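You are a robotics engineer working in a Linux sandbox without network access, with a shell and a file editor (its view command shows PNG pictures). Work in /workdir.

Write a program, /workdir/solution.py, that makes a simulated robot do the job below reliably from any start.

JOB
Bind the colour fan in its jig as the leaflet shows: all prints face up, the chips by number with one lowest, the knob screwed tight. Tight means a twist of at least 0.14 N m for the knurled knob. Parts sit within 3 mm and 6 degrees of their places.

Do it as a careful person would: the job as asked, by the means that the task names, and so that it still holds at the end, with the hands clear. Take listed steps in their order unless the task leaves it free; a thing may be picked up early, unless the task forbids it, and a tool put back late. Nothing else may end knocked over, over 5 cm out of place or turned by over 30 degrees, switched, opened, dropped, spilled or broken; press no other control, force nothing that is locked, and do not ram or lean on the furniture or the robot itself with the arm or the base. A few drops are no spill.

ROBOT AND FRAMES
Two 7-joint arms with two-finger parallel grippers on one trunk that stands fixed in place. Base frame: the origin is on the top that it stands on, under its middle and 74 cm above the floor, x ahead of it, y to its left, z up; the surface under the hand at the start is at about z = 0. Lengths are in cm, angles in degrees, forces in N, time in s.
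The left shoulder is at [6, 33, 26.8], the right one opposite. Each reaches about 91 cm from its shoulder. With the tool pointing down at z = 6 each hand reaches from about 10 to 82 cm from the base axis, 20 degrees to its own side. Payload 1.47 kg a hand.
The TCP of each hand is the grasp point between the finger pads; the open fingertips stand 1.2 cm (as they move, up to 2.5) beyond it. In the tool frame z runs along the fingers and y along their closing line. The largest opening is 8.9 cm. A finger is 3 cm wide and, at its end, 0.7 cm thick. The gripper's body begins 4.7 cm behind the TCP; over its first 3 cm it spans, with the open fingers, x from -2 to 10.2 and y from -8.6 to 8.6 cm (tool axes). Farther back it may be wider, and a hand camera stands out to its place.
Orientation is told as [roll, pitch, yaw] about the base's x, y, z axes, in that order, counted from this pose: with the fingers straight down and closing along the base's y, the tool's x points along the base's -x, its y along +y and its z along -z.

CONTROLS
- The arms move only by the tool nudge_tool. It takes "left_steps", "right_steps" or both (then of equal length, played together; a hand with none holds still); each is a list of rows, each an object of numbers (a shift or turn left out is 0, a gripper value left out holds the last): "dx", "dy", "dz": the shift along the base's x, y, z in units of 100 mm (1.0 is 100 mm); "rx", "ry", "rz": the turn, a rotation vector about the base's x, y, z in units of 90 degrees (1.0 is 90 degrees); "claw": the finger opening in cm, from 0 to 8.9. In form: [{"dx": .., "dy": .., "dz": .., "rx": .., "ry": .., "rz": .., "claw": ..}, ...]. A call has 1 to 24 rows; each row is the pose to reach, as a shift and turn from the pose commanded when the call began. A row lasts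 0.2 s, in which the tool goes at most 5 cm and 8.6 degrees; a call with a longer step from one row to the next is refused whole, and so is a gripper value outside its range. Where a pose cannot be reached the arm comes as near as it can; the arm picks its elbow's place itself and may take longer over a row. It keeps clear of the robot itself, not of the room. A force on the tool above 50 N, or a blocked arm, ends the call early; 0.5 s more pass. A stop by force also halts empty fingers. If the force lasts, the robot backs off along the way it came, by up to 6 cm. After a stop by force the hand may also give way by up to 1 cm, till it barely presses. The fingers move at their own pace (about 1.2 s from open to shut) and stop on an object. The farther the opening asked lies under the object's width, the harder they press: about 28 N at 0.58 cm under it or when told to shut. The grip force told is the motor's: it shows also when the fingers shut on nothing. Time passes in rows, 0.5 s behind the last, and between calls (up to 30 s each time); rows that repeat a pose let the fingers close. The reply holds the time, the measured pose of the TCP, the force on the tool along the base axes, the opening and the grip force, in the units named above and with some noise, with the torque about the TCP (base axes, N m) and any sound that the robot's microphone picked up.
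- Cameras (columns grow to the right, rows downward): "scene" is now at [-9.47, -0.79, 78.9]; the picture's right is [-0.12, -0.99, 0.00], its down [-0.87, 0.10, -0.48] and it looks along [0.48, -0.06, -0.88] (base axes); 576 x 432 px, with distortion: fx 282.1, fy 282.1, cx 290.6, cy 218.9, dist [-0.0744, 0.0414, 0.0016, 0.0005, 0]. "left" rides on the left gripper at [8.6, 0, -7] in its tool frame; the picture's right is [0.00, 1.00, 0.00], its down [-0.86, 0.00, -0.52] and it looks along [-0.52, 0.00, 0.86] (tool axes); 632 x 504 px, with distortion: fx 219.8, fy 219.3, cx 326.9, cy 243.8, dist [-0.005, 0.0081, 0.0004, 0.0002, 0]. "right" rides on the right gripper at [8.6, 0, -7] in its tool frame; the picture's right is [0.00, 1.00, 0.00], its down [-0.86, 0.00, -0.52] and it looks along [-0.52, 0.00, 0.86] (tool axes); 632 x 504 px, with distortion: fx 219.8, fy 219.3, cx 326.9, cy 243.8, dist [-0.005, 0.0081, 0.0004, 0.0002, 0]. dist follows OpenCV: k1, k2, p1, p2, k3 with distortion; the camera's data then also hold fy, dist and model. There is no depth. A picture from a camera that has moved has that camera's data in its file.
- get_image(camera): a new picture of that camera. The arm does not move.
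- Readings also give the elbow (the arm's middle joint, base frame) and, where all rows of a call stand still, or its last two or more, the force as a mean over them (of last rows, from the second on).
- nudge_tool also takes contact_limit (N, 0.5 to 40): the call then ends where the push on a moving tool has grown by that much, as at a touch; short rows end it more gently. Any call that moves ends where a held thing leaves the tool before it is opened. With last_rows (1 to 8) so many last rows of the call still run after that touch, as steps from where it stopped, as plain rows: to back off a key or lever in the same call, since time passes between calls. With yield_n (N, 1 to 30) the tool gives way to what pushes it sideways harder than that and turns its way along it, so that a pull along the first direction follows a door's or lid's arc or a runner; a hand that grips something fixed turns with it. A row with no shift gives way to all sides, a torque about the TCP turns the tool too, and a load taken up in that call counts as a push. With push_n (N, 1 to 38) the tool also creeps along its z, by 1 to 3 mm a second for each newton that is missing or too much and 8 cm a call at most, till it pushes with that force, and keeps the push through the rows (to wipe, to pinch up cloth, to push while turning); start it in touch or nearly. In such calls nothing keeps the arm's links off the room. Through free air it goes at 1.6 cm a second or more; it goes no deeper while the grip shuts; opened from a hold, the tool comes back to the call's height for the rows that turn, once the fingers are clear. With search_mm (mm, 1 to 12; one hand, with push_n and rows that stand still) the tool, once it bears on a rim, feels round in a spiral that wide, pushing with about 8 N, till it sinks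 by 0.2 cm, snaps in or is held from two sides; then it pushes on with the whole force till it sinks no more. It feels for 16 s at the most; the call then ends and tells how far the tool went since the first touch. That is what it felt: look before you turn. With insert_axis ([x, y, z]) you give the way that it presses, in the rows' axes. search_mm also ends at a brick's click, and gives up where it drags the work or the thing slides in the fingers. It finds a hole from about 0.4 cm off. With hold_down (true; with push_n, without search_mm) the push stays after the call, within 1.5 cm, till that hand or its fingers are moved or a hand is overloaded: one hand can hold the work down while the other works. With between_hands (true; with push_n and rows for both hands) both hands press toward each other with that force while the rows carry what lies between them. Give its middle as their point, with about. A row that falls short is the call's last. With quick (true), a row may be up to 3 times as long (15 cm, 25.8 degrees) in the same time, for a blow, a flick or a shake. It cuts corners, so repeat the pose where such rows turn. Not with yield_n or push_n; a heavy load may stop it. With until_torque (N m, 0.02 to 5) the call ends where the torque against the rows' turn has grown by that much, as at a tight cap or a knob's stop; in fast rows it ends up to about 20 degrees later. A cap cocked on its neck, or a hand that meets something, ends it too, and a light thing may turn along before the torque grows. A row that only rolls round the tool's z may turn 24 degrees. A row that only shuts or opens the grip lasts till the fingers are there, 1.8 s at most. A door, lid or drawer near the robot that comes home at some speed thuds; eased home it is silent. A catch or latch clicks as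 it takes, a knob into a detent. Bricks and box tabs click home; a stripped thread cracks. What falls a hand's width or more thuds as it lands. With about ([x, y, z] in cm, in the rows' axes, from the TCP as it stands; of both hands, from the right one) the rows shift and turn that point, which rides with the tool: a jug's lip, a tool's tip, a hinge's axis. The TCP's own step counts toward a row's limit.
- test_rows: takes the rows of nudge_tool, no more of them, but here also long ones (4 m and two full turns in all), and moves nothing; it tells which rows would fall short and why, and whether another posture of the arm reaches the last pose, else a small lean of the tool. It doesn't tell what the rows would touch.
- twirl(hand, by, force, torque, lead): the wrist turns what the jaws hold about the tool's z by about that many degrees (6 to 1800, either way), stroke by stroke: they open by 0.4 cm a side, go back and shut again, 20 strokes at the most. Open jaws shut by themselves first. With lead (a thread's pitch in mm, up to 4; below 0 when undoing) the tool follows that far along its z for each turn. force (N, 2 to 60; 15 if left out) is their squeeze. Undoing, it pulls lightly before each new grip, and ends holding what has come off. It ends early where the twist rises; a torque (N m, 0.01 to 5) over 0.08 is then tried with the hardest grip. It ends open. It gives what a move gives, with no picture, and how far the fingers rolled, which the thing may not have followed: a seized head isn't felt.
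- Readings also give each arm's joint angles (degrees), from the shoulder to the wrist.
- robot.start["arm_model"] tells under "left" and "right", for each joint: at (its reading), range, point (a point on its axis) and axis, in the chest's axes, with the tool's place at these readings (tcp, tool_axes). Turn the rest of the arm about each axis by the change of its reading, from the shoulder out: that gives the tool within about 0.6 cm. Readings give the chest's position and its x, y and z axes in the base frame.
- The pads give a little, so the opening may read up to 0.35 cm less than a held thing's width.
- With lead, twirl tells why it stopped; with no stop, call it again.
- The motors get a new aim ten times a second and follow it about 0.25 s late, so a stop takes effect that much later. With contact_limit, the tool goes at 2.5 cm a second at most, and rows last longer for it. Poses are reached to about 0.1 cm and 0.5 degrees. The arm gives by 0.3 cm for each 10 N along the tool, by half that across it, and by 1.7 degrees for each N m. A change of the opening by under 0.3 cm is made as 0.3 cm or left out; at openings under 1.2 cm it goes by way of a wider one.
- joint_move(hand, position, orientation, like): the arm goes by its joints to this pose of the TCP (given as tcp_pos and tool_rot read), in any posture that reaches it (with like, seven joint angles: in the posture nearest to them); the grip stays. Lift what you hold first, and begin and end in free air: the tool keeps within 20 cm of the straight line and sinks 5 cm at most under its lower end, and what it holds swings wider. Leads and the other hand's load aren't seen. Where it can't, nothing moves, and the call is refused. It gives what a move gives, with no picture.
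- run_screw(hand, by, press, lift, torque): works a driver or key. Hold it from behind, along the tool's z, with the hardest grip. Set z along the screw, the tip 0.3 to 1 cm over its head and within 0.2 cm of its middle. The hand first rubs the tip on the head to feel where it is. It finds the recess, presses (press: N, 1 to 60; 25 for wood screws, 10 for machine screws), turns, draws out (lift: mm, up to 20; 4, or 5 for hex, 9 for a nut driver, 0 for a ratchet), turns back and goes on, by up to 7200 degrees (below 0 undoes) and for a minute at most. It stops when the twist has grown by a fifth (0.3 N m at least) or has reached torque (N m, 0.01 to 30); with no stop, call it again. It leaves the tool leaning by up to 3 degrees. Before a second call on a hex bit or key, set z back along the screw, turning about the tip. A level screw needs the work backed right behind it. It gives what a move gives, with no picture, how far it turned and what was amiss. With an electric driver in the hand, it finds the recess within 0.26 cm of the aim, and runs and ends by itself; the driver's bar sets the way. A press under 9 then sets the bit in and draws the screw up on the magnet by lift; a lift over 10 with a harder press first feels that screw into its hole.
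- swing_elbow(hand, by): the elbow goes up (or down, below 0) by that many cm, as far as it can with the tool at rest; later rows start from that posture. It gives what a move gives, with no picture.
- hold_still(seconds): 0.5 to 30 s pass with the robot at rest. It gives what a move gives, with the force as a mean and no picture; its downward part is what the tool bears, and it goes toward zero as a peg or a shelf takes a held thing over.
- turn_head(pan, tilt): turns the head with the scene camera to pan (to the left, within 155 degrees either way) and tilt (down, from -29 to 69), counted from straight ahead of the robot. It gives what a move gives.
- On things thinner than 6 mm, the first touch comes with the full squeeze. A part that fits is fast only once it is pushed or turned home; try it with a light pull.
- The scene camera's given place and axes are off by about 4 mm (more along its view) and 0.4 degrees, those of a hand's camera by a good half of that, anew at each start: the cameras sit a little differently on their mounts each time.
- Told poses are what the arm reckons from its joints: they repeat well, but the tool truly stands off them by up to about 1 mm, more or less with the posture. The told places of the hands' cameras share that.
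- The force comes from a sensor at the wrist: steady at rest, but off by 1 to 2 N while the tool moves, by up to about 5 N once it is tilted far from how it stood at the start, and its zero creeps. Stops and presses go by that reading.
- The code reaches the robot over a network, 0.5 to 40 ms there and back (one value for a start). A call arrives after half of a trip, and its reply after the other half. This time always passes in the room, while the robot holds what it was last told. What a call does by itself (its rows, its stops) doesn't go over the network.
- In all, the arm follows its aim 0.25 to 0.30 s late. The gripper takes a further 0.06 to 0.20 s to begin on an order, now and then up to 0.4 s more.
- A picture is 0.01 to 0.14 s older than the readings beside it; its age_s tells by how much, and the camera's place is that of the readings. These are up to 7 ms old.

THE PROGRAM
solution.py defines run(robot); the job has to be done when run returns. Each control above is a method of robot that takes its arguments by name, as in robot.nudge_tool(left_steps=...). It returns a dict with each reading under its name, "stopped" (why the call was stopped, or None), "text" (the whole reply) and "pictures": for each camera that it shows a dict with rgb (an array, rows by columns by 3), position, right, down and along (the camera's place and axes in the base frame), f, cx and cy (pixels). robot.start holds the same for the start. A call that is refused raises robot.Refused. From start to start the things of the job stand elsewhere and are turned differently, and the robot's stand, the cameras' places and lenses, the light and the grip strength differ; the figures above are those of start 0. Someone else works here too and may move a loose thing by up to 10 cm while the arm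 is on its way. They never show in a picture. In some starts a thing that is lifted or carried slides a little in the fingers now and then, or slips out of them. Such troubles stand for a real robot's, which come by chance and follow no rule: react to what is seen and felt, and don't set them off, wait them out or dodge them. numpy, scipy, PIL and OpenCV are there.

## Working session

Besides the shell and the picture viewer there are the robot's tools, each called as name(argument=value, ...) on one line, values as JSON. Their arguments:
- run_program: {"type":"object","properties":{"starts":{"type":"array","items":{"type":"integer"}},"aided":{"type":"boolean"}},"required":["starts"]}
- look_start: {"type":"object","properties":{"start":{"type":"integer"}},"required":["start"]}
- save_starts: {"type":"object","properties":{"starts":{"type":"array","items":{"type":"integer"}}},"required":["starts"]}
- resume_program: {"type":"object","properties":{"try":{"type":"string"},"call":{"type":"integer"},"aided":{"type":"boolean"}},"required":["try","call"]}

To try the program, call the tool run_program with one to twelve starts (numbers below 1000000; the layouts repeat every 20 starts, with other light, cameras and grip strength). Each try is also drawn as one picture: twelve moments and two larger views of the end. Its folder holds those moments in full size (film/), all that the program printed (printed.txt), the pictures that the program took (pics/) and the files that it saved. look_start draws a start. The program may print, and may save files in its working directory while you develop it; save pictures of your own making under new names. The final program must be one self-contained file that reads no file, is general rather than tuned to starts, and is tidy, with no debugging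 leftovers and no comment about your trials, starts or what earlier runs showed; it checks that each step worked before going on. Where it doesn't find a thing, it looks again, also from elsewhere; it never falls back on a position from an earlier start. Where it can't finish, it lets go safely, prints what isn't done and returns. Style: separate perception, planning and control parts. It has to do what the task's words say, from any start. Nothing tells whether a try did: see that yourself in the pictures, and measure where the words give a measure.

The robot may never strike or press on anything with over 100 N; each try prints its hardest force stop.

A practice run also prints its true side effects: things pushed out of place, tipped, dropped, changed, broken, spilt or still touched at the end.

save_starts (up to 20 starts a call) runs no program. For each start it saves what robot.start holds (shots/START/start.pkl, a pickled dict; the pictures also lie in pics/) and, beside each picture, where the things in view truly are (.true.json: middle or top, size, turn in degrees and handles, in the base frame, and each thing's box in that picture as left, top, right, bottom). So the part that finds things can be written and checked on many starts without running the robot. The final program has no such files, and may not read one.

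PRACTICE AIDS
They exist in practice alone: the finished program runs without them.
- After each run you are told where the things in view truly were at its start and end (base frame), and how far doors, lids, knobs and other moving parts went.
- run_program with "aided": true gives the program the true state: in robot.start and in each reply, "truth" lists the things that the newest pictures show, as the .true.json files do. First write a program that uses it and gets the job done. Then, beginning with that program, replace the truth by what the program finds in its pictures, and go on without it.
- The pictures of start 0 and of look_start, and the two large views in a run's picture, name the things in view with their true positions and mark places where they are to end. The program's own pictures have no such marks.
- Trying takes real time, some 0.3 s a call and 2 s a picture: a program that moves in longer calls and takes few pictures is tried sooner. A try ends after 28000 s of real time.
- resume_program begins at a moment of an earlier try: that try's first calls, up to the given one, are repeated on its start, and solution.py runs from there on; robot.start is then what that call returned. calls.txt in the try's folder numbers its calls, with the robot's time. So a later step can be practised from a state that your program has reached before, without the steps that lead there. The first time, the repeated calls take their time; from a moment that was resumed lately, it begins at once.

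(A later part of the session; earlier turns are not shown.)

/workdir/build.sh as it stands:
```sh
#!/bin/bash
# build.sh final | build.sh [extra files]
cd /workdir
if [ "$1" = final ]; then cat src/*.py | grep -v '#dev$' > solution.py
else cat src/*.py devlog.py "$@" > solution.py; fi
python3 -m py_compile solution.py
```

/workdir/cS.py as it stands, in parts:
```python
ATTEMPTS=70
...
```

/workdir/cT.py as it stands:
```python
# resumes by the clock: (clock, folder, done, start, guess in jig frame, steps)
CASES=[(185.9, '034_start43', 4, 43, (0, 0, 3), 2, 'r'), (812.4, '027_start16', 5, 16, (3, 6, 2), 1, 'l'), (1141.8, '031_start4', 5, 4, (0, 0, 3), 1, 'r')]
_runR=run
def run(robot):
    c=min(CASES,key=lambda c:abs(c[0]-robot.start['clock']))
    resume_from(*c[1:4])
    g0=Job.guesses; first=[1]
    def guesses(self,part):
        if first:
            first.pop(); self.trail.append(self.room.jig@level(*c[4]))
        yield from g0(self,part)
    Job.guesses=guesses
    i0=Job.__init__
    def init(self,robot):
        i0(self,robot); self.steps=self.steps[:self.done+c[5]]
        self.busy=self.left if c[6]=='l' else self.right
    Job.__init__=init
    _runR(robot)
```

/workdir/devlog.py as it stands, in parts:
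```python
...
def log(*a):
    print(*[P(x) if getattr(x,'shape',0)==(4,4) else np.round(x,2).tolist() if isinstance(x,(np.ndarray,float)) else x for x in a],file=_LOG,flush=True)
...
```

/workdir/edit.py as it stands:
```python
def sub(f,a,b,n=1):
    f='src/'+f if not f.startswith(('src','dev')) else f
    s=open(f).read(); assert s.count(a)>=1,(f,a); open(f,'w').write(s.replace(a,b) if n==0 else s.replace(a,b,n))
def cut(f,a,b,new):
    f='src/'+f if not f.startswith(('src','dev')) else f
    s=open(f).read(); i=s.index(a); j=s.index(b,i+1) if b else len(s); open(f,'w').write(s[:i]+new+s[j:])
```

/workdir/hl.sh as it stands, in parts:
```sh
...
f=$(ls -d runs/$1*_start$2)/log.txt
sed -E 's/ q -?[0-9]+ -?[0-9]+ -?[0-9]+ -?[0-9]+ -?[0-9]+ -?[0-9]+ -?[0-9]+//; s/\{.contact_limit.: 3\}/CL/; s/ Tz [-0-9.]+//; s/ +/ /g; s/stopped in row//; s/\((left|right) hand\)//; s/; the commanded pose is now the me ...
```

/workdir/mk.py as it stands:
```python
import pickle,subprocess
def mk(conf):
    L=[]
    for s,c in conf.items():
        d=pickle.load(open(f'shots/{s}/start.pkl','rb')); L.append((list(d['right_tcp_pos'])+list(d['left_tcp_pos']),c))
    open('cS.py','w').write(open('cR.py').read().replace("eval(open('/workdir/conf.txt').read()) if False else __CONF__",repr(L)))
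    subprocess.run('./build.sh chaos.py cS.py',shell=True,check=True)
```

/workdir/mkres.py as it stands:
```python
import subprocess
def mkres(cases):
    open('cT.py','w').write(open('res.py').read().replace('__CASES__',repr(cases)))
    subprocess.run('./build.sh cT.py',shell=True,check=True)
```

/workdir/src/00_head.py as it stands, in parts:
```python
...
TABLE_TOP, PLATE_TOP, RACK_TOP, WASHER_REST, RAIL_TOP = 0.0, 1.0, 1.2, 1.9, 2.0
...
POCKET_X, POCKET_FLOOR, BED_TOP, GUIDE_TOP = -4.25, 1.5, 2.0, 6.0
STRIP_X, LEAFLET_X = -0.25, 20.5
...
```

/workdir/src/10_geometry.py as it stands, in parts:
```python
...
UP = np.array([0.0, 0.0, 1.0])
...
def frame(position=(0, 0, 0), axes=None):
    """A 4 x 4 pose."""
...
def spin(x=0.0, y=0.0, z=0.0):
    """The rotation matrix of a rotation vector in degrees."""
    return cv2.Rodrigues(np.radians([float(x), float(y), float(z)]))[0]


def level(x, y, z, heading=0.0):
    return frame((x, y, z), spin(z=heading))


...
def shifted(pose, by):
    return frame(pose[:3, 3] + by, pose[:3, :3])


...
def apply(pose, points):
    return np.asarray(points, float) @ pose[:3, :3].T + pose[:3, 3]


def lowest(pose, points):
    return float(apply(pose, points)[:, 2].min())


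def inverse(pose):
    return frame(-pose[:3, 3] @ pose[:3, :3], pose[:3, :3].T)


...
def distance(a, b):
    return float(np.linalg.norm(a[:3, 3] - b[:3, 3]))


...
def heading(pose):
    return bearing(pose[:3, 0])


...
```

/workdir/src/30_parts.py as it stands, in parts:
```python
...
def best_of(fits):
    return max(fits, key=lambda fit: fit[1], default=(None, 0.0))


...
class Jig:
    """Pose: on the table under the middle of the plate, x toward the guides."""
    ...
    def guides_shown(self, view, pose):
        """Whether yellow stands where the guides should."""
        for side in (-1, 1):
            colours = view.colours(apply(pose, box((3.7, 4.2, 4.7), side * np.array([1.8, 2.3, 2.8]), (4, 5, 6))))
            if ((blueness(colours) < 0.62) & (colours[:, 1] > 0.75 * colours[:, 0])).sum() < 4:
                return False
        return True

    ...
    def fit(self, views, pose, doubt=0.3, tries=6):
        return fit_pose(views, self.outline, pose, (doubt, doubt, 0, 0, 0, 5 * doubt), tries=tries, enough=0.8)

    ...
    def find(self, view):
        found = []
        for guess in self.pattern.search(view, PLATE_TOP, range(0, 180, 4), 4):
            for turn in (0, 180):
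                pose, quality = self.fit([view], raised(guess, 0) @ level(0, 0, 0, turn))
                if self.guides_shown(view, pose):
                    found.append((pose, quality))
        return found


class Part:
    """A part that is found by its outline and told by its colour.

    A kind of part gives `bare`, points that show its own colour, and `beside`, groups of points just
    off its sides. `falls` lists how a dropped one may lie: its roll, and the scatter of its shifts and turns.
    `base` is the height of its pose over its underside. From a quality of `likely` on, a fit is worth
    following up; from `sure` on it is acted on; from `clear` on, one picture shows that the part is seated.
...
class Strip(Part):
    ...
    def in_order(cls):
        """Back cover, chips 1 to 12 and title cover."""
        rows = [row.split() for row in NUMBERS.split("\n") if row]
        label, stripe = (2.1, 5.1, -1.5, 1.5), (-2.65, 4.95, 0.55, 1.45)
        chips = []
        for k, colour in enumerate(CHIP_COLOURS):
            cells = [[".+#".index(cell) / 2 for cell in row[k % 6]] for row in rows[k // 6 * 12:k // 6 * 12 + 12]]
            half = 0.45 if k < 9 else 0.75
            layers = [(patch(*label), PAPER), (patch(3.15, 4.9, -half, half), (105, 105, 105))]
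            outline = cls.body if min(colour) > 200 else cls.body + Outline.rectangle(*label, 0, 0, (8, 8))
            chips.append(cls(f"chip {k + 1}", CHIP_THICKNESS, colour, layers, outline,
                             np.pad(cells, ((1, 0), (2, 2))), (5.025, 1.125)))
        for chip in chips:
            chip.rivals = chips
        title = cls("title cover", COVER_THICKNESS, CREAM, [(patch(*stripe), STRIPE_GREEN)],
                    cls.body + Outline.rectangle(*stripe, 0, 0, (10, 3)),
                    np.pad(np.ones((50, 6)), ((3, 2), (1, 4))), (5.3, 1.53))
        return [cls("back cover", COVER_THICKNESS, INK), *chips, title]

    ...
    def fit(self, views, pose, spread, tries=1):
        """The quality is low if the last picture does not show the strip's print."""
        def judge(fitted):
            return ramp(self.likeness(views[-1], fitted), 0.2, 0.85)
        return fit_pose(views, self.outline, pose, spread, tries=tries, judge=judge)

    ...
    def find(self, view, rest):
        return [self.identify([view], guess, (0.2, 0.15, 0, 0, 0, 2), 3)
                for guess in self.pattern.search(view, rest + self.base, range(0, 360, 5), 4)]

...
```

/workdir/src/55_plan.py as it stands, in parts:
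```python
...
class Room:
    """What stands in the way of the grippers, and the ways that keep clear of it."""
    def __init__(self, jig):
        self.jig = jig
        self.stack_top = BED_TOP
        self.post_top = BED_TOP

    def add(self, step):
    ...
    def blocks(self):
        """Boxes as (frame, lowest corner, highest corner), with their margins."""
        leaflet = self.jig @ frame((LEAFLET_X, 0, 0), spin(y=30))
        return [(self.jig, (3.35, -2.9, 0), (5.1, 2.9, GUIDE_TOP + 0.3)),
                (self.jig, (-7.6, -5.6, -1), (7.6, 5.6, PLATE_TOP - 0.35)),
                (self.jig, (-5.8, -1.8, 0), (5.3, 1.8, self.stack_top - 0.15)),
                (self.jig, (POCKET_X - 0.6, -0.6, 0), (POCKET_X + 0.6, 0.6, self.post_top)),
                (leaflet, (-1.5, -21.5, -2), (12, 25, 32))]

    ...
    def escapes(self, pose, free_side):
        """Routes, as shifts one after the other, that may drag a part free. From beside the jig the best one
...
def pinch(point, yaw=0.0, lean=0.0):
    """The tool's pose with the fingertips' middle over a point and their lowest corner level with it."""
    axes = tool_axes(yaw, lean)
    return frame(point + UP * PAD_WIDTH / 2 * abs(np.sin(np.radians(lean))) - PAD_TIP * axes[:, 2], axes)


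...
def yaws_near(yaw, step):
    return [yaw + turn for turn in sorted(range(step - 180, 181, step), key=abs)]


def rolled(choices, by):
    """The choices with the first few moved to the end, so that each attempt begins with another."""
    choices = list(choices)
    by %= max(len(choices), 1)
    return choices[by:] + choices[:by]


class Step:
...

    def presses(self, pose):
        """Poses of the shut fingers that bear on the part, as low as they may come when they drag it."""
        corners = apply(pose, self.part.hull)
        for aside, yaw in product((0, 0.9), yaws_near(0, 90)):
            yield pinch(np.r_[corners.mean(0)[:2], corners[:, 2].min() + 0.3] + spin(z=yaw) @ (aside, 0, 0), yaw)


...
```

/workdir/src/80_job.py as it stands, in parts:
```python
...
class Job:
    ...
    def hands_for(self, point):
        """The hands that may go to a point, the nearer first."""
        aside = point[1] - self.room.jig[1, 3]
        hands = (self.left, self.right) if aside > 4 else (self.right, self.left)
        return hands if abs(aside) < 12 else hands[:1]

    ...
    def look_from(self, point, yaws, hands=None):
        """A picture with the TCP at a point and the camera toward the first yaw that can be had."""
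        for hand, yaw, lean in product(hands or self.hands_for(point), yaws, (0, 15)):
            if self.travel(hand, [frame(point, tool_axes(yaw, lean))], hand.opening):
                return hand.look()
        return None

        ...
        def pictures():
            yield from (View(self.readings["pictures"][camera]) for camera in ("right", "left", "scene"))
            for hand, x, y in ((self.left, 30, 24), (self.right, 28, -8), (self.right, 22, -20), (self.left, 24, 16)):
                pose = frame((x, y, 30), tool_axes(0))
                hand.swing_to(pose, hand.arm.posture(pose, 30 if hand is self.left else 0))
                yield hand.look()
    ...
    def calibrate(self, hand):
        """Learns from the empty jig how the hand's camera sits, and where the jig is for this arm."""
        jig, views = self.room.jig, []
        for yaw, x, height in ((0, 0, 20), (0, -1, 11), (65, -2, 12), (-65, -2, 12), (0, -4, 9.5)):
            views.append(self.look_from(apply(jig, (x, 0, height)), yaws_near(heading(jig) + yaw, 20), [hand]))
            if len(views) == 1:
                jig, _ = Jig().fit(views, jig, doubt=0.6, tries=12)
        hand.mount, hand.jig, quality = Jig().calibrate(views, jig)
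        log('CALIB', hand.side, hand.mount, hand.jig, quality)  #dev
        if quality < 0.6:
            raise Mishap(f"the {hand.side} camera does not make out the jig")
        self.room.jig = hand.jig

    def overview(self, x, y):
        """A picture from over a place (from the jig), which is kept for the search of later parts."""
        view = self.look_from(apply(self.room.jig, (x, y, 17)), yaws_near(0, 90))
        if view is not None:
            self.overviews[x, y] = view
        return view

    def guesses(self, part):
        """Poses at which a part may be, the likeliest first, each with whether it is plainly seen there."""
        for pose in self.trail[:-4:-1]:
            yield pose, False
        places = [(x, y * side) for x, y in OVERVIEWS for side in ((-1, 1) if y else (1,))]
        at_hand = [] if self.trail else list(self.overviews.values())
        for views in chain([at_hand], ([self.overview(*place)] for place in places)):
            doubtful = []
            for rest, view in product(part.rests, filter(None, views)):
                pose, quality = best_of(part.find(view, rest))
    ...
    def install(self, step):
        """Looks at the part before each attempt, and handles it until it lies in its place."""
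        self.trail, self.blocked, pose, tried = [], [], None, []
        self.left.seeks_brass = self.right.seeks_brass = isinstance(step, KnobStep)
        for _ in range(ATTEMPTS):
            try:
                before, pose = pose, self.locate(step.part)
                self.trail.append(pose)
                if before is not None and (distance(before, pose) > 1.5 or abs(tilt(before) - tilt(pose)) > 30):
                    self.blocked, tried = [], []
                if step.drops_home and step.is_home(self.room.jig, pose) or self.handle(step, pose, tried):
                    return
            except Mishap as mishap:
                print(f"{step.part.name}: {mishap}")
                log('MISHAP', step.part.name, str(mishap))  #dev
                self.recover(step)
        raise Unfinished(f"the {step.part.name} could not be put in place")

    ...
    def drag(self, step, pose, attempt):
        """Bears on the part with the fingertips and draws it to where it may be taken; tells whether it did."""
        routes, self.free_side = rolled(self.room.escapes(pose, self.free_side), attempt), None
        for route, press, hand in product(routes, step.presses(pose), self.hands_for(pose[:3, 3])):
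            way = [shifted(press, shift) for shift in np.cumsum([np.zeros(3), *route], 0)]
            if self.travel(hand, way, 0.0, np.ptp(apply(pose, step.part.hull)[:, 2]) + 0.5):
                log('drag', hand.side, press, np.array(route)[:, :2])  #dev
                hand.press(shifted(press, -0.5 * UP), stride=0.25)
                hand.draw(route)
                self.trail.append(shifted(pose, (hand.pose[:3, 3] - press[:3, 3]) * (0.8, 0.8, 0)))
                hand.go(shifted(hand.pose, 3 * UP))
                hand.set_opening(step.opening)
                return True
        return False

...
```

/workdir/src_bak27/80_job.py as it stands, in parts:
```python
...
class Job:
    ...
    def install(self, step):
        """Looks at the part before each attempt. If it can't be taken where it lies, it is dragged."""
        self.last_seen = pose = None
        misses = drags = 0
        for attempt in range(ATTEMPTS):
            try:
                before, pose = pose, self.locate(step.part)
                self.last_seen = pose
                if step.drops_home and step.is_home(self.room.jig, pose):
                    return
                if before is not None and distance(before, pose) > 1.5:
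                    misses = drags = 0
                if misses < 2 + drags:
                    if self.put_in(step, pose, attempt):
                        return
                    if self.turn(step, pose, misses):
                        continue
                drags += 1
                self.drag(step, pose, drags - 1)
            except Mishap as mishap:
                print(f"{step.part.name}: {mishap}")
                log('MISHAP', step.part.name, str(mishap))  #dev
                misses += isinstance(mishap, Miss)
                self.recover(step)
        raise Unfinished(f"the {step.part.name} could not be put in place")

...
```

```bash
cd /workdir && python3 - <<'E'
from edit import *
sub('30_parts.py','''                if self.guides_shown(view, pose):
                    found.append((pose, quality))
        return found
''','''                if self.guides_shown(view, pose):
                    found.append((pose, quality))
        return found

    def refind(self, views, pose):
        """The pose near a former one, or else anywhere in the pictures."""
        fits = [self.fit(views, pose)]
        if fits[0][1] < 0.75:
            fits += [self.fit(views, guess) for view in views for guess, _ in self.find(view)]
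        return best_of(fits)
''')
sub('80_job.py','''            views.append(self.look_from(apply(jig, (x, 0, height)), yaws_near(heading(jig) + yaw, 20), [hand]))
''','''            views.append(self.look_at_jig(hand, jig @ level(x, 0, height, yaw)))
''')
sub('80_job.py','''        self.room.jig = hand.jig

''','''        self.room.jig = hand.jig

    def realign(self):
        """Finds the jig anew, for it stands loose and may have been pushed."""
        hand = self.busy or self.right
        views = [self.look_at_jig(hand, hand.jig @ level(0, 0, 16, yaw)) for yaw in (65, -65, 0)]
        pose, quality = Jig().refind(list(filter(None, views)), hand.jig)
        log('realign', inverse(hand.jig) @ pose, quality)  #dev
        ends = level(POCKET_X, 0, 0), level(-POCKET_X, 0, 0)
        if quality > 0.65 and max(distance(pose @ end, hand.jig @ end) for end in ends) > 0.08:
            shift = pose @ inverse(hand.jig)
            for owner in (self.left, self.right, self.room):
                owner.jig = shift @ owner.jig

    def look_at_jig(self, hand, station):
        return self.look_from(station[:3, 3], yaws_near(heading(station), 20), [hand])

''')
sub('80_job.py','''        for _ in range(ATTEMPTS):
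            try:
                before''','''        for attempt in range(ATTEMPTS):
            try:
                if attempt:
                    self.realign()
                before''')
sub('80_job.py','''        """Bears on the part with the fingertips and draws it to where it may be taken; tells whether it did."""
        routes, self.free_side = rolled(self.room.escapes(pose, self.free_side), attempt), None
        for route, press, hand in product(routes, step.presses(pose), self.hands_for(pose[:3, 3])):
''','''        """Slides the part with the fingertips to where it may be taken; tells whether it did."""
        slides, self.free_side = rolled(step.slides(pose, self.room, self.free_side), attempt), None
        choices = [(route, press) for route, presses in slides for press in presses]
        for (route, press), hand in product(choices, self.hands_for(pose[:3, 3])):
''')
sub('55_plan.py','''    def presses(self, pose):
        """Poses of the shut fingers that bear on the part, as low as they may come when they drag it."""
''','''    def slides(self, pose, room, free_side):
        """Routes on which the part may be slid free, each with poses of the shut fingers to begin it."""
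        for route in room.escapes(pose, free_side):
            yield route, self.presses(pose)

    def presses(self, pose):
        """Poses of the shut fingers that bear on the part, as low as they may come when they drag it."""
''')
sub('55_plan.py','''    def presses(self, pose):
        """On the middle of its face, or nearer to its upper edge the more steeply it stands."""
''','''    def slides(self, pose, room, free_side):
        """One that lies aslant in a lane is wedged there, so it is pushed out by its end."""
        x, y, _ = apply(inverse(room.jig), pose[:3, 3])
        in_lane = abs(x) < 9 and 5.8 < abs(y) < 8.5 and lowest(pose, self.part.hull) < PLATE_TOP - 0.4
        if in_lane and abs(pose[2, 1]) > 0.17 and abs(pose[:3, 0] @ room.jig[:3, 0]) > 0.97:
            for way in (1, -1):
                tips = apply(room.jig, (x - 7.5 * way, 6.8 * np.sign(y), 0.3))
                yield [(14 * way - x) * room.jig[:3, 0]], [pinch(tips, heading(room.jig) + yaw) for yaw in (0, 180)]
        yield from super().slides(pose, room, free_side)

    def presses(self, pose):
        """On the middle of its face, or nearer to its upper edge the more steeply it stands."""
''')
sub('55_plan.py','''        self.jig = jig
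        self.stack_top = BED_TOP
''','''        self.jig = jig
        self.leaflet = jig @ frame((LEAFLET_X, 0, 0), spin(y=30))
        self.stack_top = BED_TOP
''')
sub('55_plan.py','''        leaflet = self.jig @ frame((LEAFLET_X, 0, 0), spin(y=30))
        return [''','''        return [''')
sub('55_plan.py','''(leaflet, (-1.5, -21.5, -2), (12, 25, 32))]''','''(self.leaflet, (-1.5, -21.5, -2), (12, 25, 32))]''')
E
cat res.py; grep -hE "^jig|^CALIB" runs/034_start4[0-9]/log.txt | cut -c1-120 | head -20; grep -n "RESULT\|#[0-9]* . joint" runs/039_start3/log.txt | awk '/RESULT chip 1 \(-0.96/{print prev; print; c=1;next} c&&c<4{print;c++} {prev=$0}' | cut -c1-150
```

```text
# resumes by the clock: (clock, folder, done, start, guess in jig frame, steps)
CASES=__CASES__
_runR=run
def run(robot):
    c=min(CASES,key=lambda c:abs(c[0]-robot.start['clock']))
    resume_from(*c[1:4])
    g0=Job.guesses; first=[1]
    def guesses(self,part):
        if first:
            first.pop(); self.trail.append(self.room.jig@level(*c[4]))
        yield from g0(self,part)
    Job.guesses=guesses
    i0=Job.__init__
    def init(self,robot):
        i0(self,robot); self.steps=self.steps[:self.done+c[5]]
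        self.busy=self.left if c[6]=='l' else self.right
    Job.__init__=init
    _runR(robot)
jig (30.65 -5.44 0.00 | 0.0 0.0 -0.2) 0.83
CALIB right (-0.34 0.01 0.11 | -0.2 -0.0 -0.4) (30.94 -6.01 0.00 | 0.0 0.0 0.3) 0.93
CALIB left (-0.14 0.19 -0.64 | 0.1 0.3 -0.2) (30.92 -6.09 0.00 | 0.0 0.0 0.3) 0.95
jig None 0.0
jig (25.81 3.87 0.00 | 0.0 0.0 0.0) 0.97
CALIB right (0.36 0.01 0.39 | 0.1 -0.0 0.2) (25.87 4.01 0.00 | 0.0 0.0 -0.4) 0.93
CALIB left (0.01 -0.15 0.19 | -0.3 -0.1 0.3) (25.88 4.08 0.00 | 0.0 0.0 -0.3) 0.93
jig None 0.0
jig (25.80 -5.85 0.00 | 0.0 0.0 -0.0) 0.91
CALIB right (0.26 -0.23 -0.28 | -0.1 -0.2 0.2) (25.90 -6.00 0.00 | 0.0 0.0 -0.0) 0.95
CALIB left (-0.19 -0.11 -0.05 | -0.0 0.1 0.3) (25.78 -5.98 0.00 | 0.0 0.0 -0.2) 0.93
jig (30.84 4.39 0.00 | 0.0 0.0 -0.1) 0.85
CALIB right (-0.18 0.01 0.19 | 0.3 -0.1 0.2) (30.93 4.07 0.00 | 0.0 0.0 -0.3) 0.93
CALIB left (-0.16 -0.10 -0.03 | 0.1 0.3 -0.8) (30.81 4.13 0.00 | 0.0 0.0 0.6) 0.96
jig (31.06 -5.88 0.00 | 0.0 0.0 -0.3) 0.94
CALIB right (-0.06 -0.11 -0.21 | 0.1 0.4 0.1) (30.93 -5.98 0.00 | 0.0 0.0 -0.3) 0.94
CALIB left (-0.04 0.23 0.49 | 0.0 0.1 -0.1) (30.77 -6.04 0.00 | 0.0 0.0 -0.0) 0.94
jig (30.94 -1.19 0.00 | 0.0 0.0 -0.3) 0.96
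CALIB right (0.13 -0.02 -0.56 | -0.4 -0.0 -0.2) (30.90 -0.98 0.00 | 0.0 0.0 -0.0) 0.97
CALIB left (0.07 0.01 0.02 | -0.1 -0.3 -0.0) (30.98 -0.91 0.00 | 0.0 0.0 -0.1) 0.97
273:  #210 r joint  t 344.6 30.55 4.03 15.5 | 0.1 0.2 175.0 F 0.1 0.2 0.1 Tz 0.0 gap 4.8 0.2 q 40 0 17 129 0 50 62   
276:RESULT chip 1 (-0.96 -7.26 0.82 | -18.3 0.5 -1.0) 0.85
277:  #212 r joint  t 352.3 30.01 -3.23 14.26 | -0.1 0.2 155.5 F 0.0 0.2 0.3 Tz 0.0 gap 4.8 0.1 q 49 -10 2 143 0 47 76   
279:  #214 r joint  t 357.4 30.01 -3.25 14.21 | -0.2 0.1 15.5 F -0.1 0.5 0.0 Tz 0.0 gap 4.8 0.0 q 54 -10 -2 142 -1 47 -144   
281:  #216 r joint  t 363.9 29.97 -3.19 14.21 | 0.2 0.0 85.6 F -0.2 0.4 0.1 Tz 0.0 gap 4.8 0.2 q 47 -10 4 142 1 47 145   
```

```bash
cd /workdir && python3 - <<'E'
from edit import *
sub('80_job.py','''        self.room.jig = hand.jig

    def realign''','''        self.room = Room(hand.jig)

    def realign''')
E
sed -n '/def checkpoint/,$p' devlog.py; grep -n "MISHAP chip 2 CHAOS" -B1 -A3 runs/039_start8/log.txt | cut -c1-110;  grep -n "MISHAP chip 1 CHAOS" -B1 -A3 runs/039_start3/log.txt | cut -c1-110; grep -n "MISHAP chip 2 it does not go down" -A4 runs/039_start18/log.txt | head -5 | cut -c1-110; sed -n 205,210p runs/039_start3/calls.txt | cut -c1-100
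```

```text
def checkpoint(job):
    _pk.dump(dict(done=job.done,room=job.room.__dict__,busy=job.busy and job.busy.side,hands={h.side:(h.mount,h.jig,h.camera) for h in (job.left,job.right)},call=_N[0]),open('ck%02d.pkl'%job.done,'wb'))
def resume_from(folder,done,start):
    """Replaces Job's start by a saved state."""
    def init(self,robot):
        self.robot=robot; self.readings=_pk.load(open(f'/workdir/shots/{start}/start.pkl','rb'))
        self.left,self.right=(Hand(robot,s,self.readings) for s in('left','right'))
        ck=_pk.load(open(f'/workdir/runs/{folder}/ck{done:02d}.pkl','rb'))
        self.steps=assembly_steps(); self.done=ck['done']; self.overviews={}; self.trail=[]; self.blocked=[]; self.free_side=None
        self.room=Room(ck['room']['jig']); self.room.__dict__.update(ck['room'])
        for h in (self.left,self.right): h.mount,h.jig,h.camera=ck['hands'][h.side]
        self.busy=ck['busy'] and getattr(self,ck['busy'])
        self.readings.update({k:v for k,v in robot.start.items() if k!='arm_model'}); self.right.call('hold_still',seconds=0.5)
    Job.__init__=init; Job.prepare=lambda self:None
450-  #343 l nudge  t 620.6 26.31 -0.52 9.99 | -0.4 -0.1 -179.9 F 0.1 0.2 0.9 Tz 0.0 gap 3.12 0.1 q 1 -4 58 14
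451:MISHAP chip 2 CHAOS
452-  #344 l nudge  t 622.0 26.31 -0.52 9.98 | -0.4 -0.1 -179.9 F 0.1 0.4 0.9 Tz -0.01 gap 4.8 0.0 q 1 -4 58 1
453-  #345 l nudge  t 623.1 26.32 -0.51 13.99 | -0.4 -0.1 -179.9 F 0.0 0.6 0.6 Tz -0.01 gap 4.8 0.0 q 2 -13 56
454-  #346 l joint  t 625.3 28.99 29.99 16.02 | 0.0 0.2 -179.9 F 0.1 0.4 0.4 Tz -0.01 gap 4.8 0.0 q -23 -54 30
265-  #203 r nudge  t 334.2 30.99 3.56 10.0 | 0.1 0.1 179.7 F 0.0 0.3 0.2 Tz 0.0 gap 3.12 0.1 q 43 6 13 133 -2
266:MISHAP chip 1 CHAOS
267-  #204 r nudge  t 335.7 30.99 3.56 10.0 | 0.1 0.1 179.7 F 0.2 0.5 0.2 Tz 0.0 gap 4.8 0.0 q 43 6 13 133 -2 
268-  #205 r nudge  t 336.9 31.01 3.53 13.98 | 0.1 0.1 179.7 F 0.2 0.4 0.6 Tz -0.01 gap 4.8 0.0 q 43 2 13 131 
269-  #206 r joint  t 338.9 30.53 3.98 15.58 | 0.2 0.2 -115.0 F -0.3 0.7 0.3 Tz 0.0 gap 4.8 0.0 q 42 0 15 129 
784:MISHAP chip 2 it does not go down in its place
785-  #597 r nudge  t 1112.6 39.85 9.86 3.42 | -0.3 0.6 -89.8 F 0.5 -0.2 -0.6 Tz 0.0 gap 3.59 18.4 q 46 30 6 1
786-  #598 r nudge {'contact_limit': 3} t 1115.4 39.83 9.98 2.53 | -0.3 0.5 -89.8 F 0.8 0.2 0.0 Tz -0.01 gap 3
787-  #599 r nudge  t 1117.2 39.83 9.98 2.53 | -0.3 0.5 -89.8 F 0.8 -0.1 -0.4 Tz -0.01 gap 4.81 0.1 q 46 31 6 
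788-  #600 r nudge  t 1118.8 39.84 10.0 14.02 | -0.3 0.6 -89.8 F 0.7 0.2 -0.8 Tz 0.0 gap 4.81 0.0 q 45 20 7 10
205 336.9 s nudge_tool
206 338.9 s joint_move
207 338.9 s get_image
208 342.4 s joint_move
209 342.5 s get_image
210 344.6 s joint_move
```

```bash
cd /workdir && python3 - <<'E'
from mkres import mkres
mkres([(336.9,'039_start3',2,3,(-0.9,-7.2,0.8),1,'r'),(623.1,'039_start8',3,8,(-1.1,7,1.3),1,'l'),(1118.8,'039_start18',3,18,(14,0.4,0.24),2,'r')])
E
head -c 0 /dev/null; sed -n 345p runs/039_start8/calls.txt; sed -n 600p runs/039_start18/calls.txt
```

```text
345 623.1 s nudge_tool
600 1118.8 s nudge_tool
```

resume_program(try="039_start3", call=205)

```text
start 3: the program ran to its end; ended at 472 s after 73 calls; force stops 0; side effects: none; picture: runs/040_start3/film.png
truly, at the start (base frame, cm): binding post middle [41.0, -28.4, 3.9], turned -90.0 degrees; back cover middle [38.7, 37.5, 2.2], turned -86.0 degrees; red chip middle [29.3, -15.2, 2.1], turned -90.0 degrees; orange chip middle [25.3, 23.4, 2.1], turned -86.0 degrees; yellow chip middle [43.5, -15.2, 2.1], turned -90.0 degrees; green chip middle [39.9, 17.7, 2.1], turned -86.0 degrees; teal chip middle [24.5, 36.6, 2.1], turned -86.0 degrees; blue chip middle [29.3, -28.4, 2.1], turned -90.0 degrees; purple chip middle [39.1, 30.9, 2.1], turned -86.0 degrees; pink chip middle [29.3, -8.6, 2.1], turned -90.0 degrees; brown chip middle [25.8, 16.8, 2.1], turned -86.0 degrees; grey chip middle [43.5, -8.6, 2.1], turned -90.0 degrees; silver chip middle [24.9, 30.0, 2.1], turned -86.0 degrees; white chip middle [39.5, 24.3, 2.1], turned -86.0 degrees; title cover middle [29.3, -21.8, 2.2], turned -90.0 degrees; nylon washer middle [40.5, -22.0, 2.1], turned -90.0 degrees
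truly, at the end (base frame, cm): binding post middle [27.0, 4.0, 4.2], turned -87.0 degrees; back cover middle [30.9, 4.1, 2.2], turned 91.0 degrees; red chip middle [31.0, 4.0, 2.4], turned -89.0 degrees; orange chip middle [25.3, 23.4, 2.1], turned -86.0 degrees; yellow chip middle [43.5, -15.2, 2.1], turned -90.0 degrees; green chip middle [39.9, 17.7, 2.1], turned -86.0 degrees; teal chip middle [24.5, 36.6, 2.1], turned -86.0 degrees; blue chip middle [29.3, -28.4, 2.1], turned -90.0 degrees; purple chip middle [39.1, 30.9, 2.1], turned -86.0 degrees; pink chip middle [29.3, -8.6, 2.1], turned -90.0 degrees; brown chip middle [25.8, 16.8, 2.1], turned -86.0 degrees; grey chip middle [43.5, -8.6, 2.1], turned -90.0 degrees; silver chip middle [24.9, 30.0, 2.1], turned -86.0 degrees; white chip middle [39.5, 24.3, 2.1], turned -86.0 degrees; title cover middle [29.3, -21.8, 2.2], turned -90.0 degrees; nylon washer middle [40.5, -22.0, 2.1], turned -90.0 degrees
The fan is bound and the knob is tight.
cpu 12 calls 73 looks 21
```

resume_program(try="039_start8", call=345)

```text
start 8: the program ran to its end; ended at 849 s after 131 calls; force stops 1, the hardest at 50 N; side effects: none; picture: runs/041_start8/film.png
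truly, at the start (base frame, cm): binding post middle [34.9, -34.0, 3.9], turned -94.0 degrees; back cover middle [36.4, 32.3, 2.2], turned -83.0 degrees; red chip middle [24.1, -20.1, 2.1], turned -94.0 degrees; orange chip middle [23.8, 17.5, 2.1], turned -83.0 degrees; yellow chip middle [38.3, -21.0, 2.1], turned -94.0 degrees; green chip middle [38.7, 12.7, 2.1], turned -83.0 degrees; teal chip middle [22.2, 30.6, 2.1], turned -83.0 degrees; blue chip middle [23.3, -33.3, 2.1], turned -94.0 degrees; purple chip middle [37.1, 25.8, 2.1], turned -83.0 degrees; pink chip middle [24.5, -13.5, 2.1], turned -94.0 degrees; brown chip middle [24.6, 11.0, 2.1], turned -83.0 degrees; grey chip middle [38.7, -14.4, 2.1], turned -94.0 degrees; silver chip middle [23.0, 24.1, 2.1], turned -83.0 degrees; white chip middle [37.9, 19.2, 2.1], turned -83.0 degrees; title cover middle [23.7, -26.7, 2.2], turned -94.0 degrees; nylon washer middle [34.9, -27.6, 2.1], turned -94.0 degrees
truly, at the end (base frame, cm): binding post middle [21.8, -0.9, 4.2], turned -90.0 degrees; back cover middle [25.7, -1.0, 2.2], turned -90.0 degrees; red chip middle [25.8, -0.9, 2.4], turned -90.0 degrees; orange chip middle [25.8, -1.0, 2.7], turned -90.0 degrees; yellow chip middle [38.3, -21.2, 2.1], turned -93.0 degrees; green chip middle [38.2, 12.8, 2.1], turned -85.0 degrees; teal chip middle [22.3, 31.2, 2.1], turned -84.0 degrees; blue chip middle [23.3, -33.5, 2.1], turned -94.0 degrees; purple chip middle [37.0, 26.0, 2.1], turned -85.0 degrees; pink chip middle [24.5, -13.8, 2.1], turned -93.0 degrees; brown chip middle [24.2, 11.5, 2.1], turned -85.0 degrees; grey chip middle [38.7, -14.6, 2.1], turned -93.0 degrees; silver chip middle [22.9, 24.6, 2.1], turned -85.0 degrees; white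 chip middle [37.6, 19.4, 2.1], turned -85.0 degrees; title cover middle [23.7, -26.9, 2.2], turned -94.0 degrees; nylon washer middle [34.9, -27.8, 2.1], turned -93.0 degrees
The fan is bound and the knob is tight.
cpu 5 calls 131 looks 36
```

resume_program(try="039_start18", call=600)

```text
start 18: the program ran to its end; ended at 1209 s after 61 calls; force stops 0; side effects: none; picture: runs/042_start18/film.png
truly, at the start (base frame, cm): binding post middle [33.2, -23.9, 3.9], turned -95.0 degrees; back cover middle [36.5, 43.1, 2.2], turned -101.0 degrees; red chip middle [22.8, -9.7, 2.1], turned -95.0 degrees; orange chip middle [19.9, 33.0, 2.1], turned -101.0 degrees; yellow chip middle [36.9, -11.0, 2.1], turned -95.0 degrees; green chip middle [32.6, 23.7, 2.1], turned -101.0 degrees; teal chip middle [22.5, 45.9, 2.1], turned -101.0 degrees; blue chip middle [21.5, -22.8, 2.1], turned -95.0 degrees; purple chip middle [35.2, 36.7, 2.1], turned -101.0 degrees; pink chip middle [23.4, -3.1, 2.1], turned -95.0 degrees; brown chip middle [18.6, 26.5, 2.1], turned -101.0 degrees; grey chip middle [37.5, -4.5, 2.1], turned -95.0 degrees; silver chip middle [21.2, 39.5, 2.1], turned -101.0 degrees; white chip middle [33.9, 30.2, 2.1], turned -101.0 degrees; title cover middle [22.2, -16.3, 2.2], turned -95.0 degrees; nylon washer middle [33.3, -17.5, 2.1], turned -95.0 degrees
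truly, at the end (base frame, cm): binding post middle [21.7, 9.5, 4.2], turned -94.0 degrees; back cover middle [25.6, 9.3, 2.2], turned 87.0 degrees; red chip middle [25.6, 9.3, 2.4], turned -93.0 degrees; orange chip middle [25.7, 9.3, 2.7], turned -92.0 degrees; yellow chip middle [25.7, 9.3, 2.9], turned -93.0 degrees; green chip middle [33.1, 24.3, 2.1], turned -100.0 degrees; teal chip middle [22.5, 46.2, 2.1], turned -99.0 degrees; blue chip middle [22.0, -23.3, 2.1], turned -96.0 degrees; purple chip middle [35.3, 37.3, 2.1], turned -100.0 degrees; pink chip middle [24.0, -4.1, 2.1], turned -93.0 degrees; brown chip middle [19.2, 26.7, 2.1], turned -100.0 degrees; grey chip middle [38.1, -5.2, 2.1], turned -95.0 degrees; silver chip middle [21.4, 39.7, 2.1], turned -99.0 degrees; white chip middle [34.2, 30.8, 2.1], turned -100.0 degrees; title cover middle [22.7, -16.8, 2.2], turned -96.0 degrees; nylon washer middle [33.9, -18.2, 2.1], turned -95.0 degrees
chip 2: it slipped out of the fingers
The fan is bound and the knob is tight.
cpu 11 calls 61 looks 18
```

```bash
cd /workdir && for r in 040_start3 041_start8; do grep -E "RESULT|MISHAP|^drag|^fetch|^realign|^check|STOP|push_n.*contact" runs/$r/log.txt | sed -E 's/ q -?[0-9]+ -?[0-9]+ -?[0-9]+ -?[0-9]+ -?[0-9]+ -?[0-9]+ -?[0-9]+//; s/ +/ /g; s/\{.push_n.: 4.0, .contact_limit.: 16.0\}/DRAW/; s/\{.contact_limit.: 3\}/CL/; s/stopped in row//' | cut -c1-165; echo; done
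```

```text
drag right (22.47 -2.84 2.80 | 180.0 0.0 0.5) [[14.94, 0.12]]
 #11 r nudge CL t 359.1 22.47 -2.81 2.49 | 0.1 -0.1 -179.5 F -0.4 0.6 0.5 Tz 0.01 gap 0.0 19.9 STOP  12 (right hand): TOUCH 
 #13 r nudge DRAW t 364.4 27.42 -2.78 2.48 | 0.1 -0.2 -179.5 F -3.3 -0.9 3.8 Tz 0.01 gap 0.0 20.5 
 #14 r nudge DRAW t 368.4 32.46 -2.75 2.48 | 0.1 -0.1 -179.6 F -2.7 -1.1 4.2 Tz 0.01 gap 0.0 19.5 
 #15 r nudge DRAW t 370.5 34.07 -2.7 2.5 | -0.1 0.3 -178.5 F -0.4 -0.1 0.8 Tz 0.0 gap 0.0 20.7 STOP  9 (right hand): TOUCH 
realign (0.41 0.08 0.00 | 0.0 0.0 1.0) 0.93
drag right (41.41 -3.34 2.66 | 180.0 0.0 89.9) [[0.0, -0.0], [2.04, 0.05], [-0.1, 3.9]]
 #40 r nudge CL t 418.3 41.45 -3.31 2.72 | 0.0 -0.2 -90.2 F 0.0 0.6 0.7 Tz 0.0 gap 0.0 21.8 STOP  9 (right hand): TOUCH 
 #42 r nudge DRAW t 421.7 43.53 -3.27 2.69 | 0.1 -0.1 -90.2 F 0.2 0.9 2.3 Tz 0.0 gap 0.0 21.9 
 #43 r nudge DRAW t 425.1 43.4 0.55 2.73 | 0.0 -0.2 -90.2 F 0.2 -1.2 3.3 Tz 0.01 gap 0.0 22.2 
realign (-0.03 0.02 0.00 | 0.0 0.0 0.0) 0.96
fetch right (43.82 -0.11 0.24 | 0.0 0.0 31.8) take (43.22 -0.48 2.15 | 180.0 0.0 31.8) leave (30.22 4.07 5.05 | 180.0 0.0 0.7)
 #63 r nudge CL t 455.7 43.17 -0.5 2.31 | 0.0 -0.1 -148.3 F -0.6 0.4 1.1 Tz 0.0 gap 5.13 0.0 STOP  17 (right hand): TOUCH 
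check (0.03 -0.02 -0.08 | 0.0 0.8 -0.3) 0.92

drag left (17.51 5.83 2.80 | 180.0 0.0 -0.2) [[15.05, -0.06]]
 #11 l nudge CL t 645.7 17.46 5.87 2.43 | 0.1 0.1 179.8 F 0.0 0.6 1.5 Tz -0.01 gap 0.0 22.1 STOP  15 (left hand): TOUCH 
 #13 l nudge DRAW t 648.3 17.86 5.81 2.45 | 0.2 -0.1 179.2 F 0.2 0.3 0.7 Tz 0.0 gap 0.0 22.5 STOP  4 (left hand): TOUCH 
realign (0.07 -0.02 0.00 | 0.0 0.0 -0.4) 0.91
drag left (32.66 5.71 2.80 | 180.0 0.0 -0.6) [[-12.98, 0.13]]
 #32 l nudge CL t 681.7 32.75 5.73 2.65 | 0.1 0.3 179.4 F 0.4 0.7 0.9 Tz 0.0 gap 0.0 20.0 STOP  15 (left hand): TOUCH 
 #34 l nudge DRAW t 686.2 28.86 5.77 2.64 | 0.0 0.2 179.3 F -0.5 0.8 3.6 Tz 0.0 gap 0.0 20.2 STOP  14 (left hand): TOUCH 
realign (-0.02 0.00 0.00 | 0.0 0.0 0.1) 0.9
drag left (29.41 5.75 2.80 | 180.0 0.0 -0.6) [[-9.74, 0.1]]
 #53 l nudge CL t 719.9 29.43 5.75 2.65 | 0.0 0.0 179.4 F -0.2 0.3 0.7 Tz 0.0 gap 0.0 22.2 STOP  15 (left hand): TOUCH 
 #55 l nudge DRAW t 723.2 27.79 5.74 2.66 | 0.2 0.1 179.5 F 0.2 0.8 0.2 Tz -0.01 gap 0.0 22.7 STOP  8 (left hand): TOUCH 
realign (-0.02 0.01 0.00 | 0.0 0.0 0.0) 0.92
drag left (28.10 5.76 2.80 | 180.0 0.0 -0.6) [[-8.43, 0.09]]
 #76 l nudge CL t 759.2 28.11 5.67 2.67 | 0.2 0.4 179.0 F -0.4 -0.3 2.0 Tz -0.01 gap 0.2 1.2 STOP  14 (left hand): the force on the tool passed its limit at 50 N (th
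 #78 l nudge DRAW t 764.1 23.95 5.66 2.66 | 0.2 0.4 179.1 F 2.5 0.6 4.2 Tz 0.01 gap 0.0 0.1 stops so far: 1, the hardest at 50 N
 #79 l nudge DRAW t 767.6 19.76 5.71 2.64 | 0.2 0.4 179.1 F 2.5 0.5 5.2 Tz 0.02 gap 0.0 0.1 stops so far: 1, the hardest at 50 N
realign (-0.01 0.02 0.00 | 0.0 0.0 0.0) 0.94
fetch left (12.67 6.55 0.24 | 0.0 0.0 -1.5) take (16.27 6.45 2.15 | 180.0 0.0 -1.5) leave (38.64 2.45 2.50 | -180.0 0.0 89.4)
 #97 l nudge CL t 790.6 16.23 6.42 2.27 | -0.2 -0.1 178.5 F -0.1 0.7 1.1 Tz -0.01 gap 5.08 0.7 STOP  17 (left hand): TOUCH stops so far: 1, the hardest at 50 N
 #100 l nudge CL t 798.9 38.67 2.54 2.44 | -0.2 -0.1 -90.6 F -0.3 0.9 0.7 Tz 0.0 gap 3.6 18.3 STOP  10 (left hand): TOUCH stops so far: 1, the hardest at 50 N
realign (-0.02 0.01 0.00 | 0.0 0.0 0.0) 0.89
fetch right (38.65 -1.25 0.24 | 0.0 0.0 89.6) take (38.66 -0.75 2.15 | 180.0 0.0 89.6) leave (26.25 -0.98 5.29 | 180.0 0.0 -0.2)
 #121 r nudge CL t 830.3 38.66 -0.74 2.27 | 0.0 0.1 -90.6 F -0.8 -0.5 0.6 Tz -0.02 gap 5.12 0.1 STOP  17 (right hand): TOUCH stops so far: 1, the hardest at 50 N
check (0.07 -0.02 -0.03 | -0.0 1.0 -0.0) 0.91
```

```bash
cd /workdir && grep -H "passed its limit" runs/0[2-4]*/log.txt | sed -E 's/ q -?[0-9]+ -?[0-9]+ -?[0-9]+ -?[0-9]+ -?[0-9]+ -?[0-9]+ -?[0-9]+//; s/ +/ /g; s/\{.push_n.: 4.0, .contact_limit.: 16.0\}/DRAW/; s/\{.contact_limit.: 3\}/CL/; s/stopped in row//; s/.log.txt//; s/the force on the tool passed its limit//' | cut -c1-200; ls -d runs/0[2-4]* | wc -l;  grep -h "passed its limit" runs/041_start8/log.txt | cut -c150-600; grep -c "contact_limit.: 16.*STOP" runs/039*/log.txt; grep -c "contact_limit.: 16" runs/039*/log.txt
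```

```text
runs/024_start13: #200 r nudge t 273.4 24.73 0.31 4.46 | -0.4 0.5 20.9 F -0.6 -0.2 0.9 Tz 0.01 gap 2.96 0.1 STOP  2 (right hand):  at 50 N (the readings are from after the stop); the commanded pose is
runs/027_start14: #569 l nudge CL t 946.7 24.56 13.01 2.46 | 0.3 -0.2 179.7 F -0.9 0.6 1.3 Tz -0.03 gap 5.12 0.1 STOP  17 (left hand):  at 50 N (the readings are from after the stop); the commanded po
runs/031_start11: #759 r nudge DRAW t 1241.9 39.3 -4.77 3.67 | -0.3 -0.3 -88.4 F 0.1 0.8 -0.1 Tz 0.02 gap 0.0 22.3 STOP  13 (right hand):  at 50 N (the readings are from after the stop); the commanded
runs/041_start8: #76 l nudge CL t 759.2 28.11 5.67 2.67 | 0.2 0.4 179.0 F -0.4 -0.3 2.0 Tz -0.01 gap 0.2 1.2 STOP  14 (left hand):  at 50 N (the readings are from after the stop); the commanded pose i
88
n row 14 (left hand): the force on the tool passed its limit at 50 N (the readings are from after the stop); the commanded pose is now the measured one stops so far: 1, the hardest at 50 N
runs/039_start1/log.txt:1
runs/039_start10/log.txt:1
runs/039_start12/log.txt:0
runs/039_start15/log.txt:0
runs/039_start18/log.txt:2
runs/039_start3/log.txt:4
runs/039_start6/log.txt:1
runs/039_start8/log.txt:4
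runs/039_start1/log.txt:24
runs/039_start10/log.txt:18
runs/039_start12/log.txt:23
runs/039_start15/log.txt:19
runs/039_start18/log.txt:24
runs/039_start3/log.txt:27
runs/039_start6/log.txt:27
runs/039_start8/log.txt:39
```

```bash
cd /workdir && python3 - <<'E'
from edit import *
sub('80_job.py','hand.press(shifted(press, -0.5 * UP), stride=0.25)','hand.press(shifted(press, -0.5 * UP), stride=0.15)')
E
cat cR.py; cp -r src src_bak36; python3 - <<'E'
from mk import mk
mk({s:dict(kinds=('chip','cover','washer','knob','post'),near=0.85,within=5,chance=0.5,cap=350) for s in (21,23,24,25,27,29,32,34)})
E
```

```text
ATTEMPTS=70
# per-start trouble; the run ends at the first failed step
import glob as _gl
CONF=eval(open('/workdir/conf.txt').read()) if False else __CONF__
_init1=Job.__init__
def _init2(self,robot):
    _init1(self,robot)
    CH.flips=set(); CH.threads=set(); CH.again={}; CH.flip=False
    for key,c in CONF:
        if np.allclose(key,np.r_[self.right.pose[:3,3],self.left.pose[:3,3]],atol=0.03):
            for k,v in c.items(): setattr(CH,k,v)
            break
    else: print('NO CONF')
Job.__init__=_init2
_turns0=StripStep.turns
StripStep.turns=lambda self,pose,room:_turns0(self,self.part.overturned(pose) if CH.flip and pose[2,2]>0 else pose,room)
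_put0=Job.put_in
def _put(self,step,pose,attempt):
    n=step.part.name
    CH.flip=n in CH.flips and pose[2,2]>0
    if CH.flip: return False
    if n in CH.flips: CH.flips.discard(n); log('CHAOS flipped',n)
    if n in CH.dropped and CH.again.get(n): CH.again[n]-=1; CH.dropped.discard(n)
    return _put0(self,step,pose,attempt)
Job.put_in=_put
_lower0=Job.lower
def _lower(self,step,hand,start,height):
    n=step.part.name
    if n in CH.threads:
        CH.threads.discard(n); hand.go(start)
        z=start[2,3]-CH.rng.uniform(0,min(2.5,start[2,3]-height-0.5))
        hand.press(raised(start,z)); log('CHAOS drop',n,inverse(hand.jig)@hand.pose@hand.held)
        side=hand.side; w=hand.opening
        hand.call('nudge_tool',**{side+'_steps':[{'claw':w+0.9},{}]})
        hand.call('nudge_tool',**{side+'_steps':[{'claw':max(w-0.5,0)},{}]})
        raise Mishap('THREAD')
    return _lower0(self,step,hand,start,height)
Job.lower=_lower
_insp2=Job.inspect
def _insp3(self,part,guess):
    if _N[0]-CH.mark>getattr(CH,'cap',240): raise Unfinished('CAP '+part.name)
    return _insp2(self,part,guess)
Job.inspect=_insp3
_inst1=Job.install
def _inst(self,step):
    CH.mark=_N[0]; _inst1(self,step)
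Job.install=_inst
```

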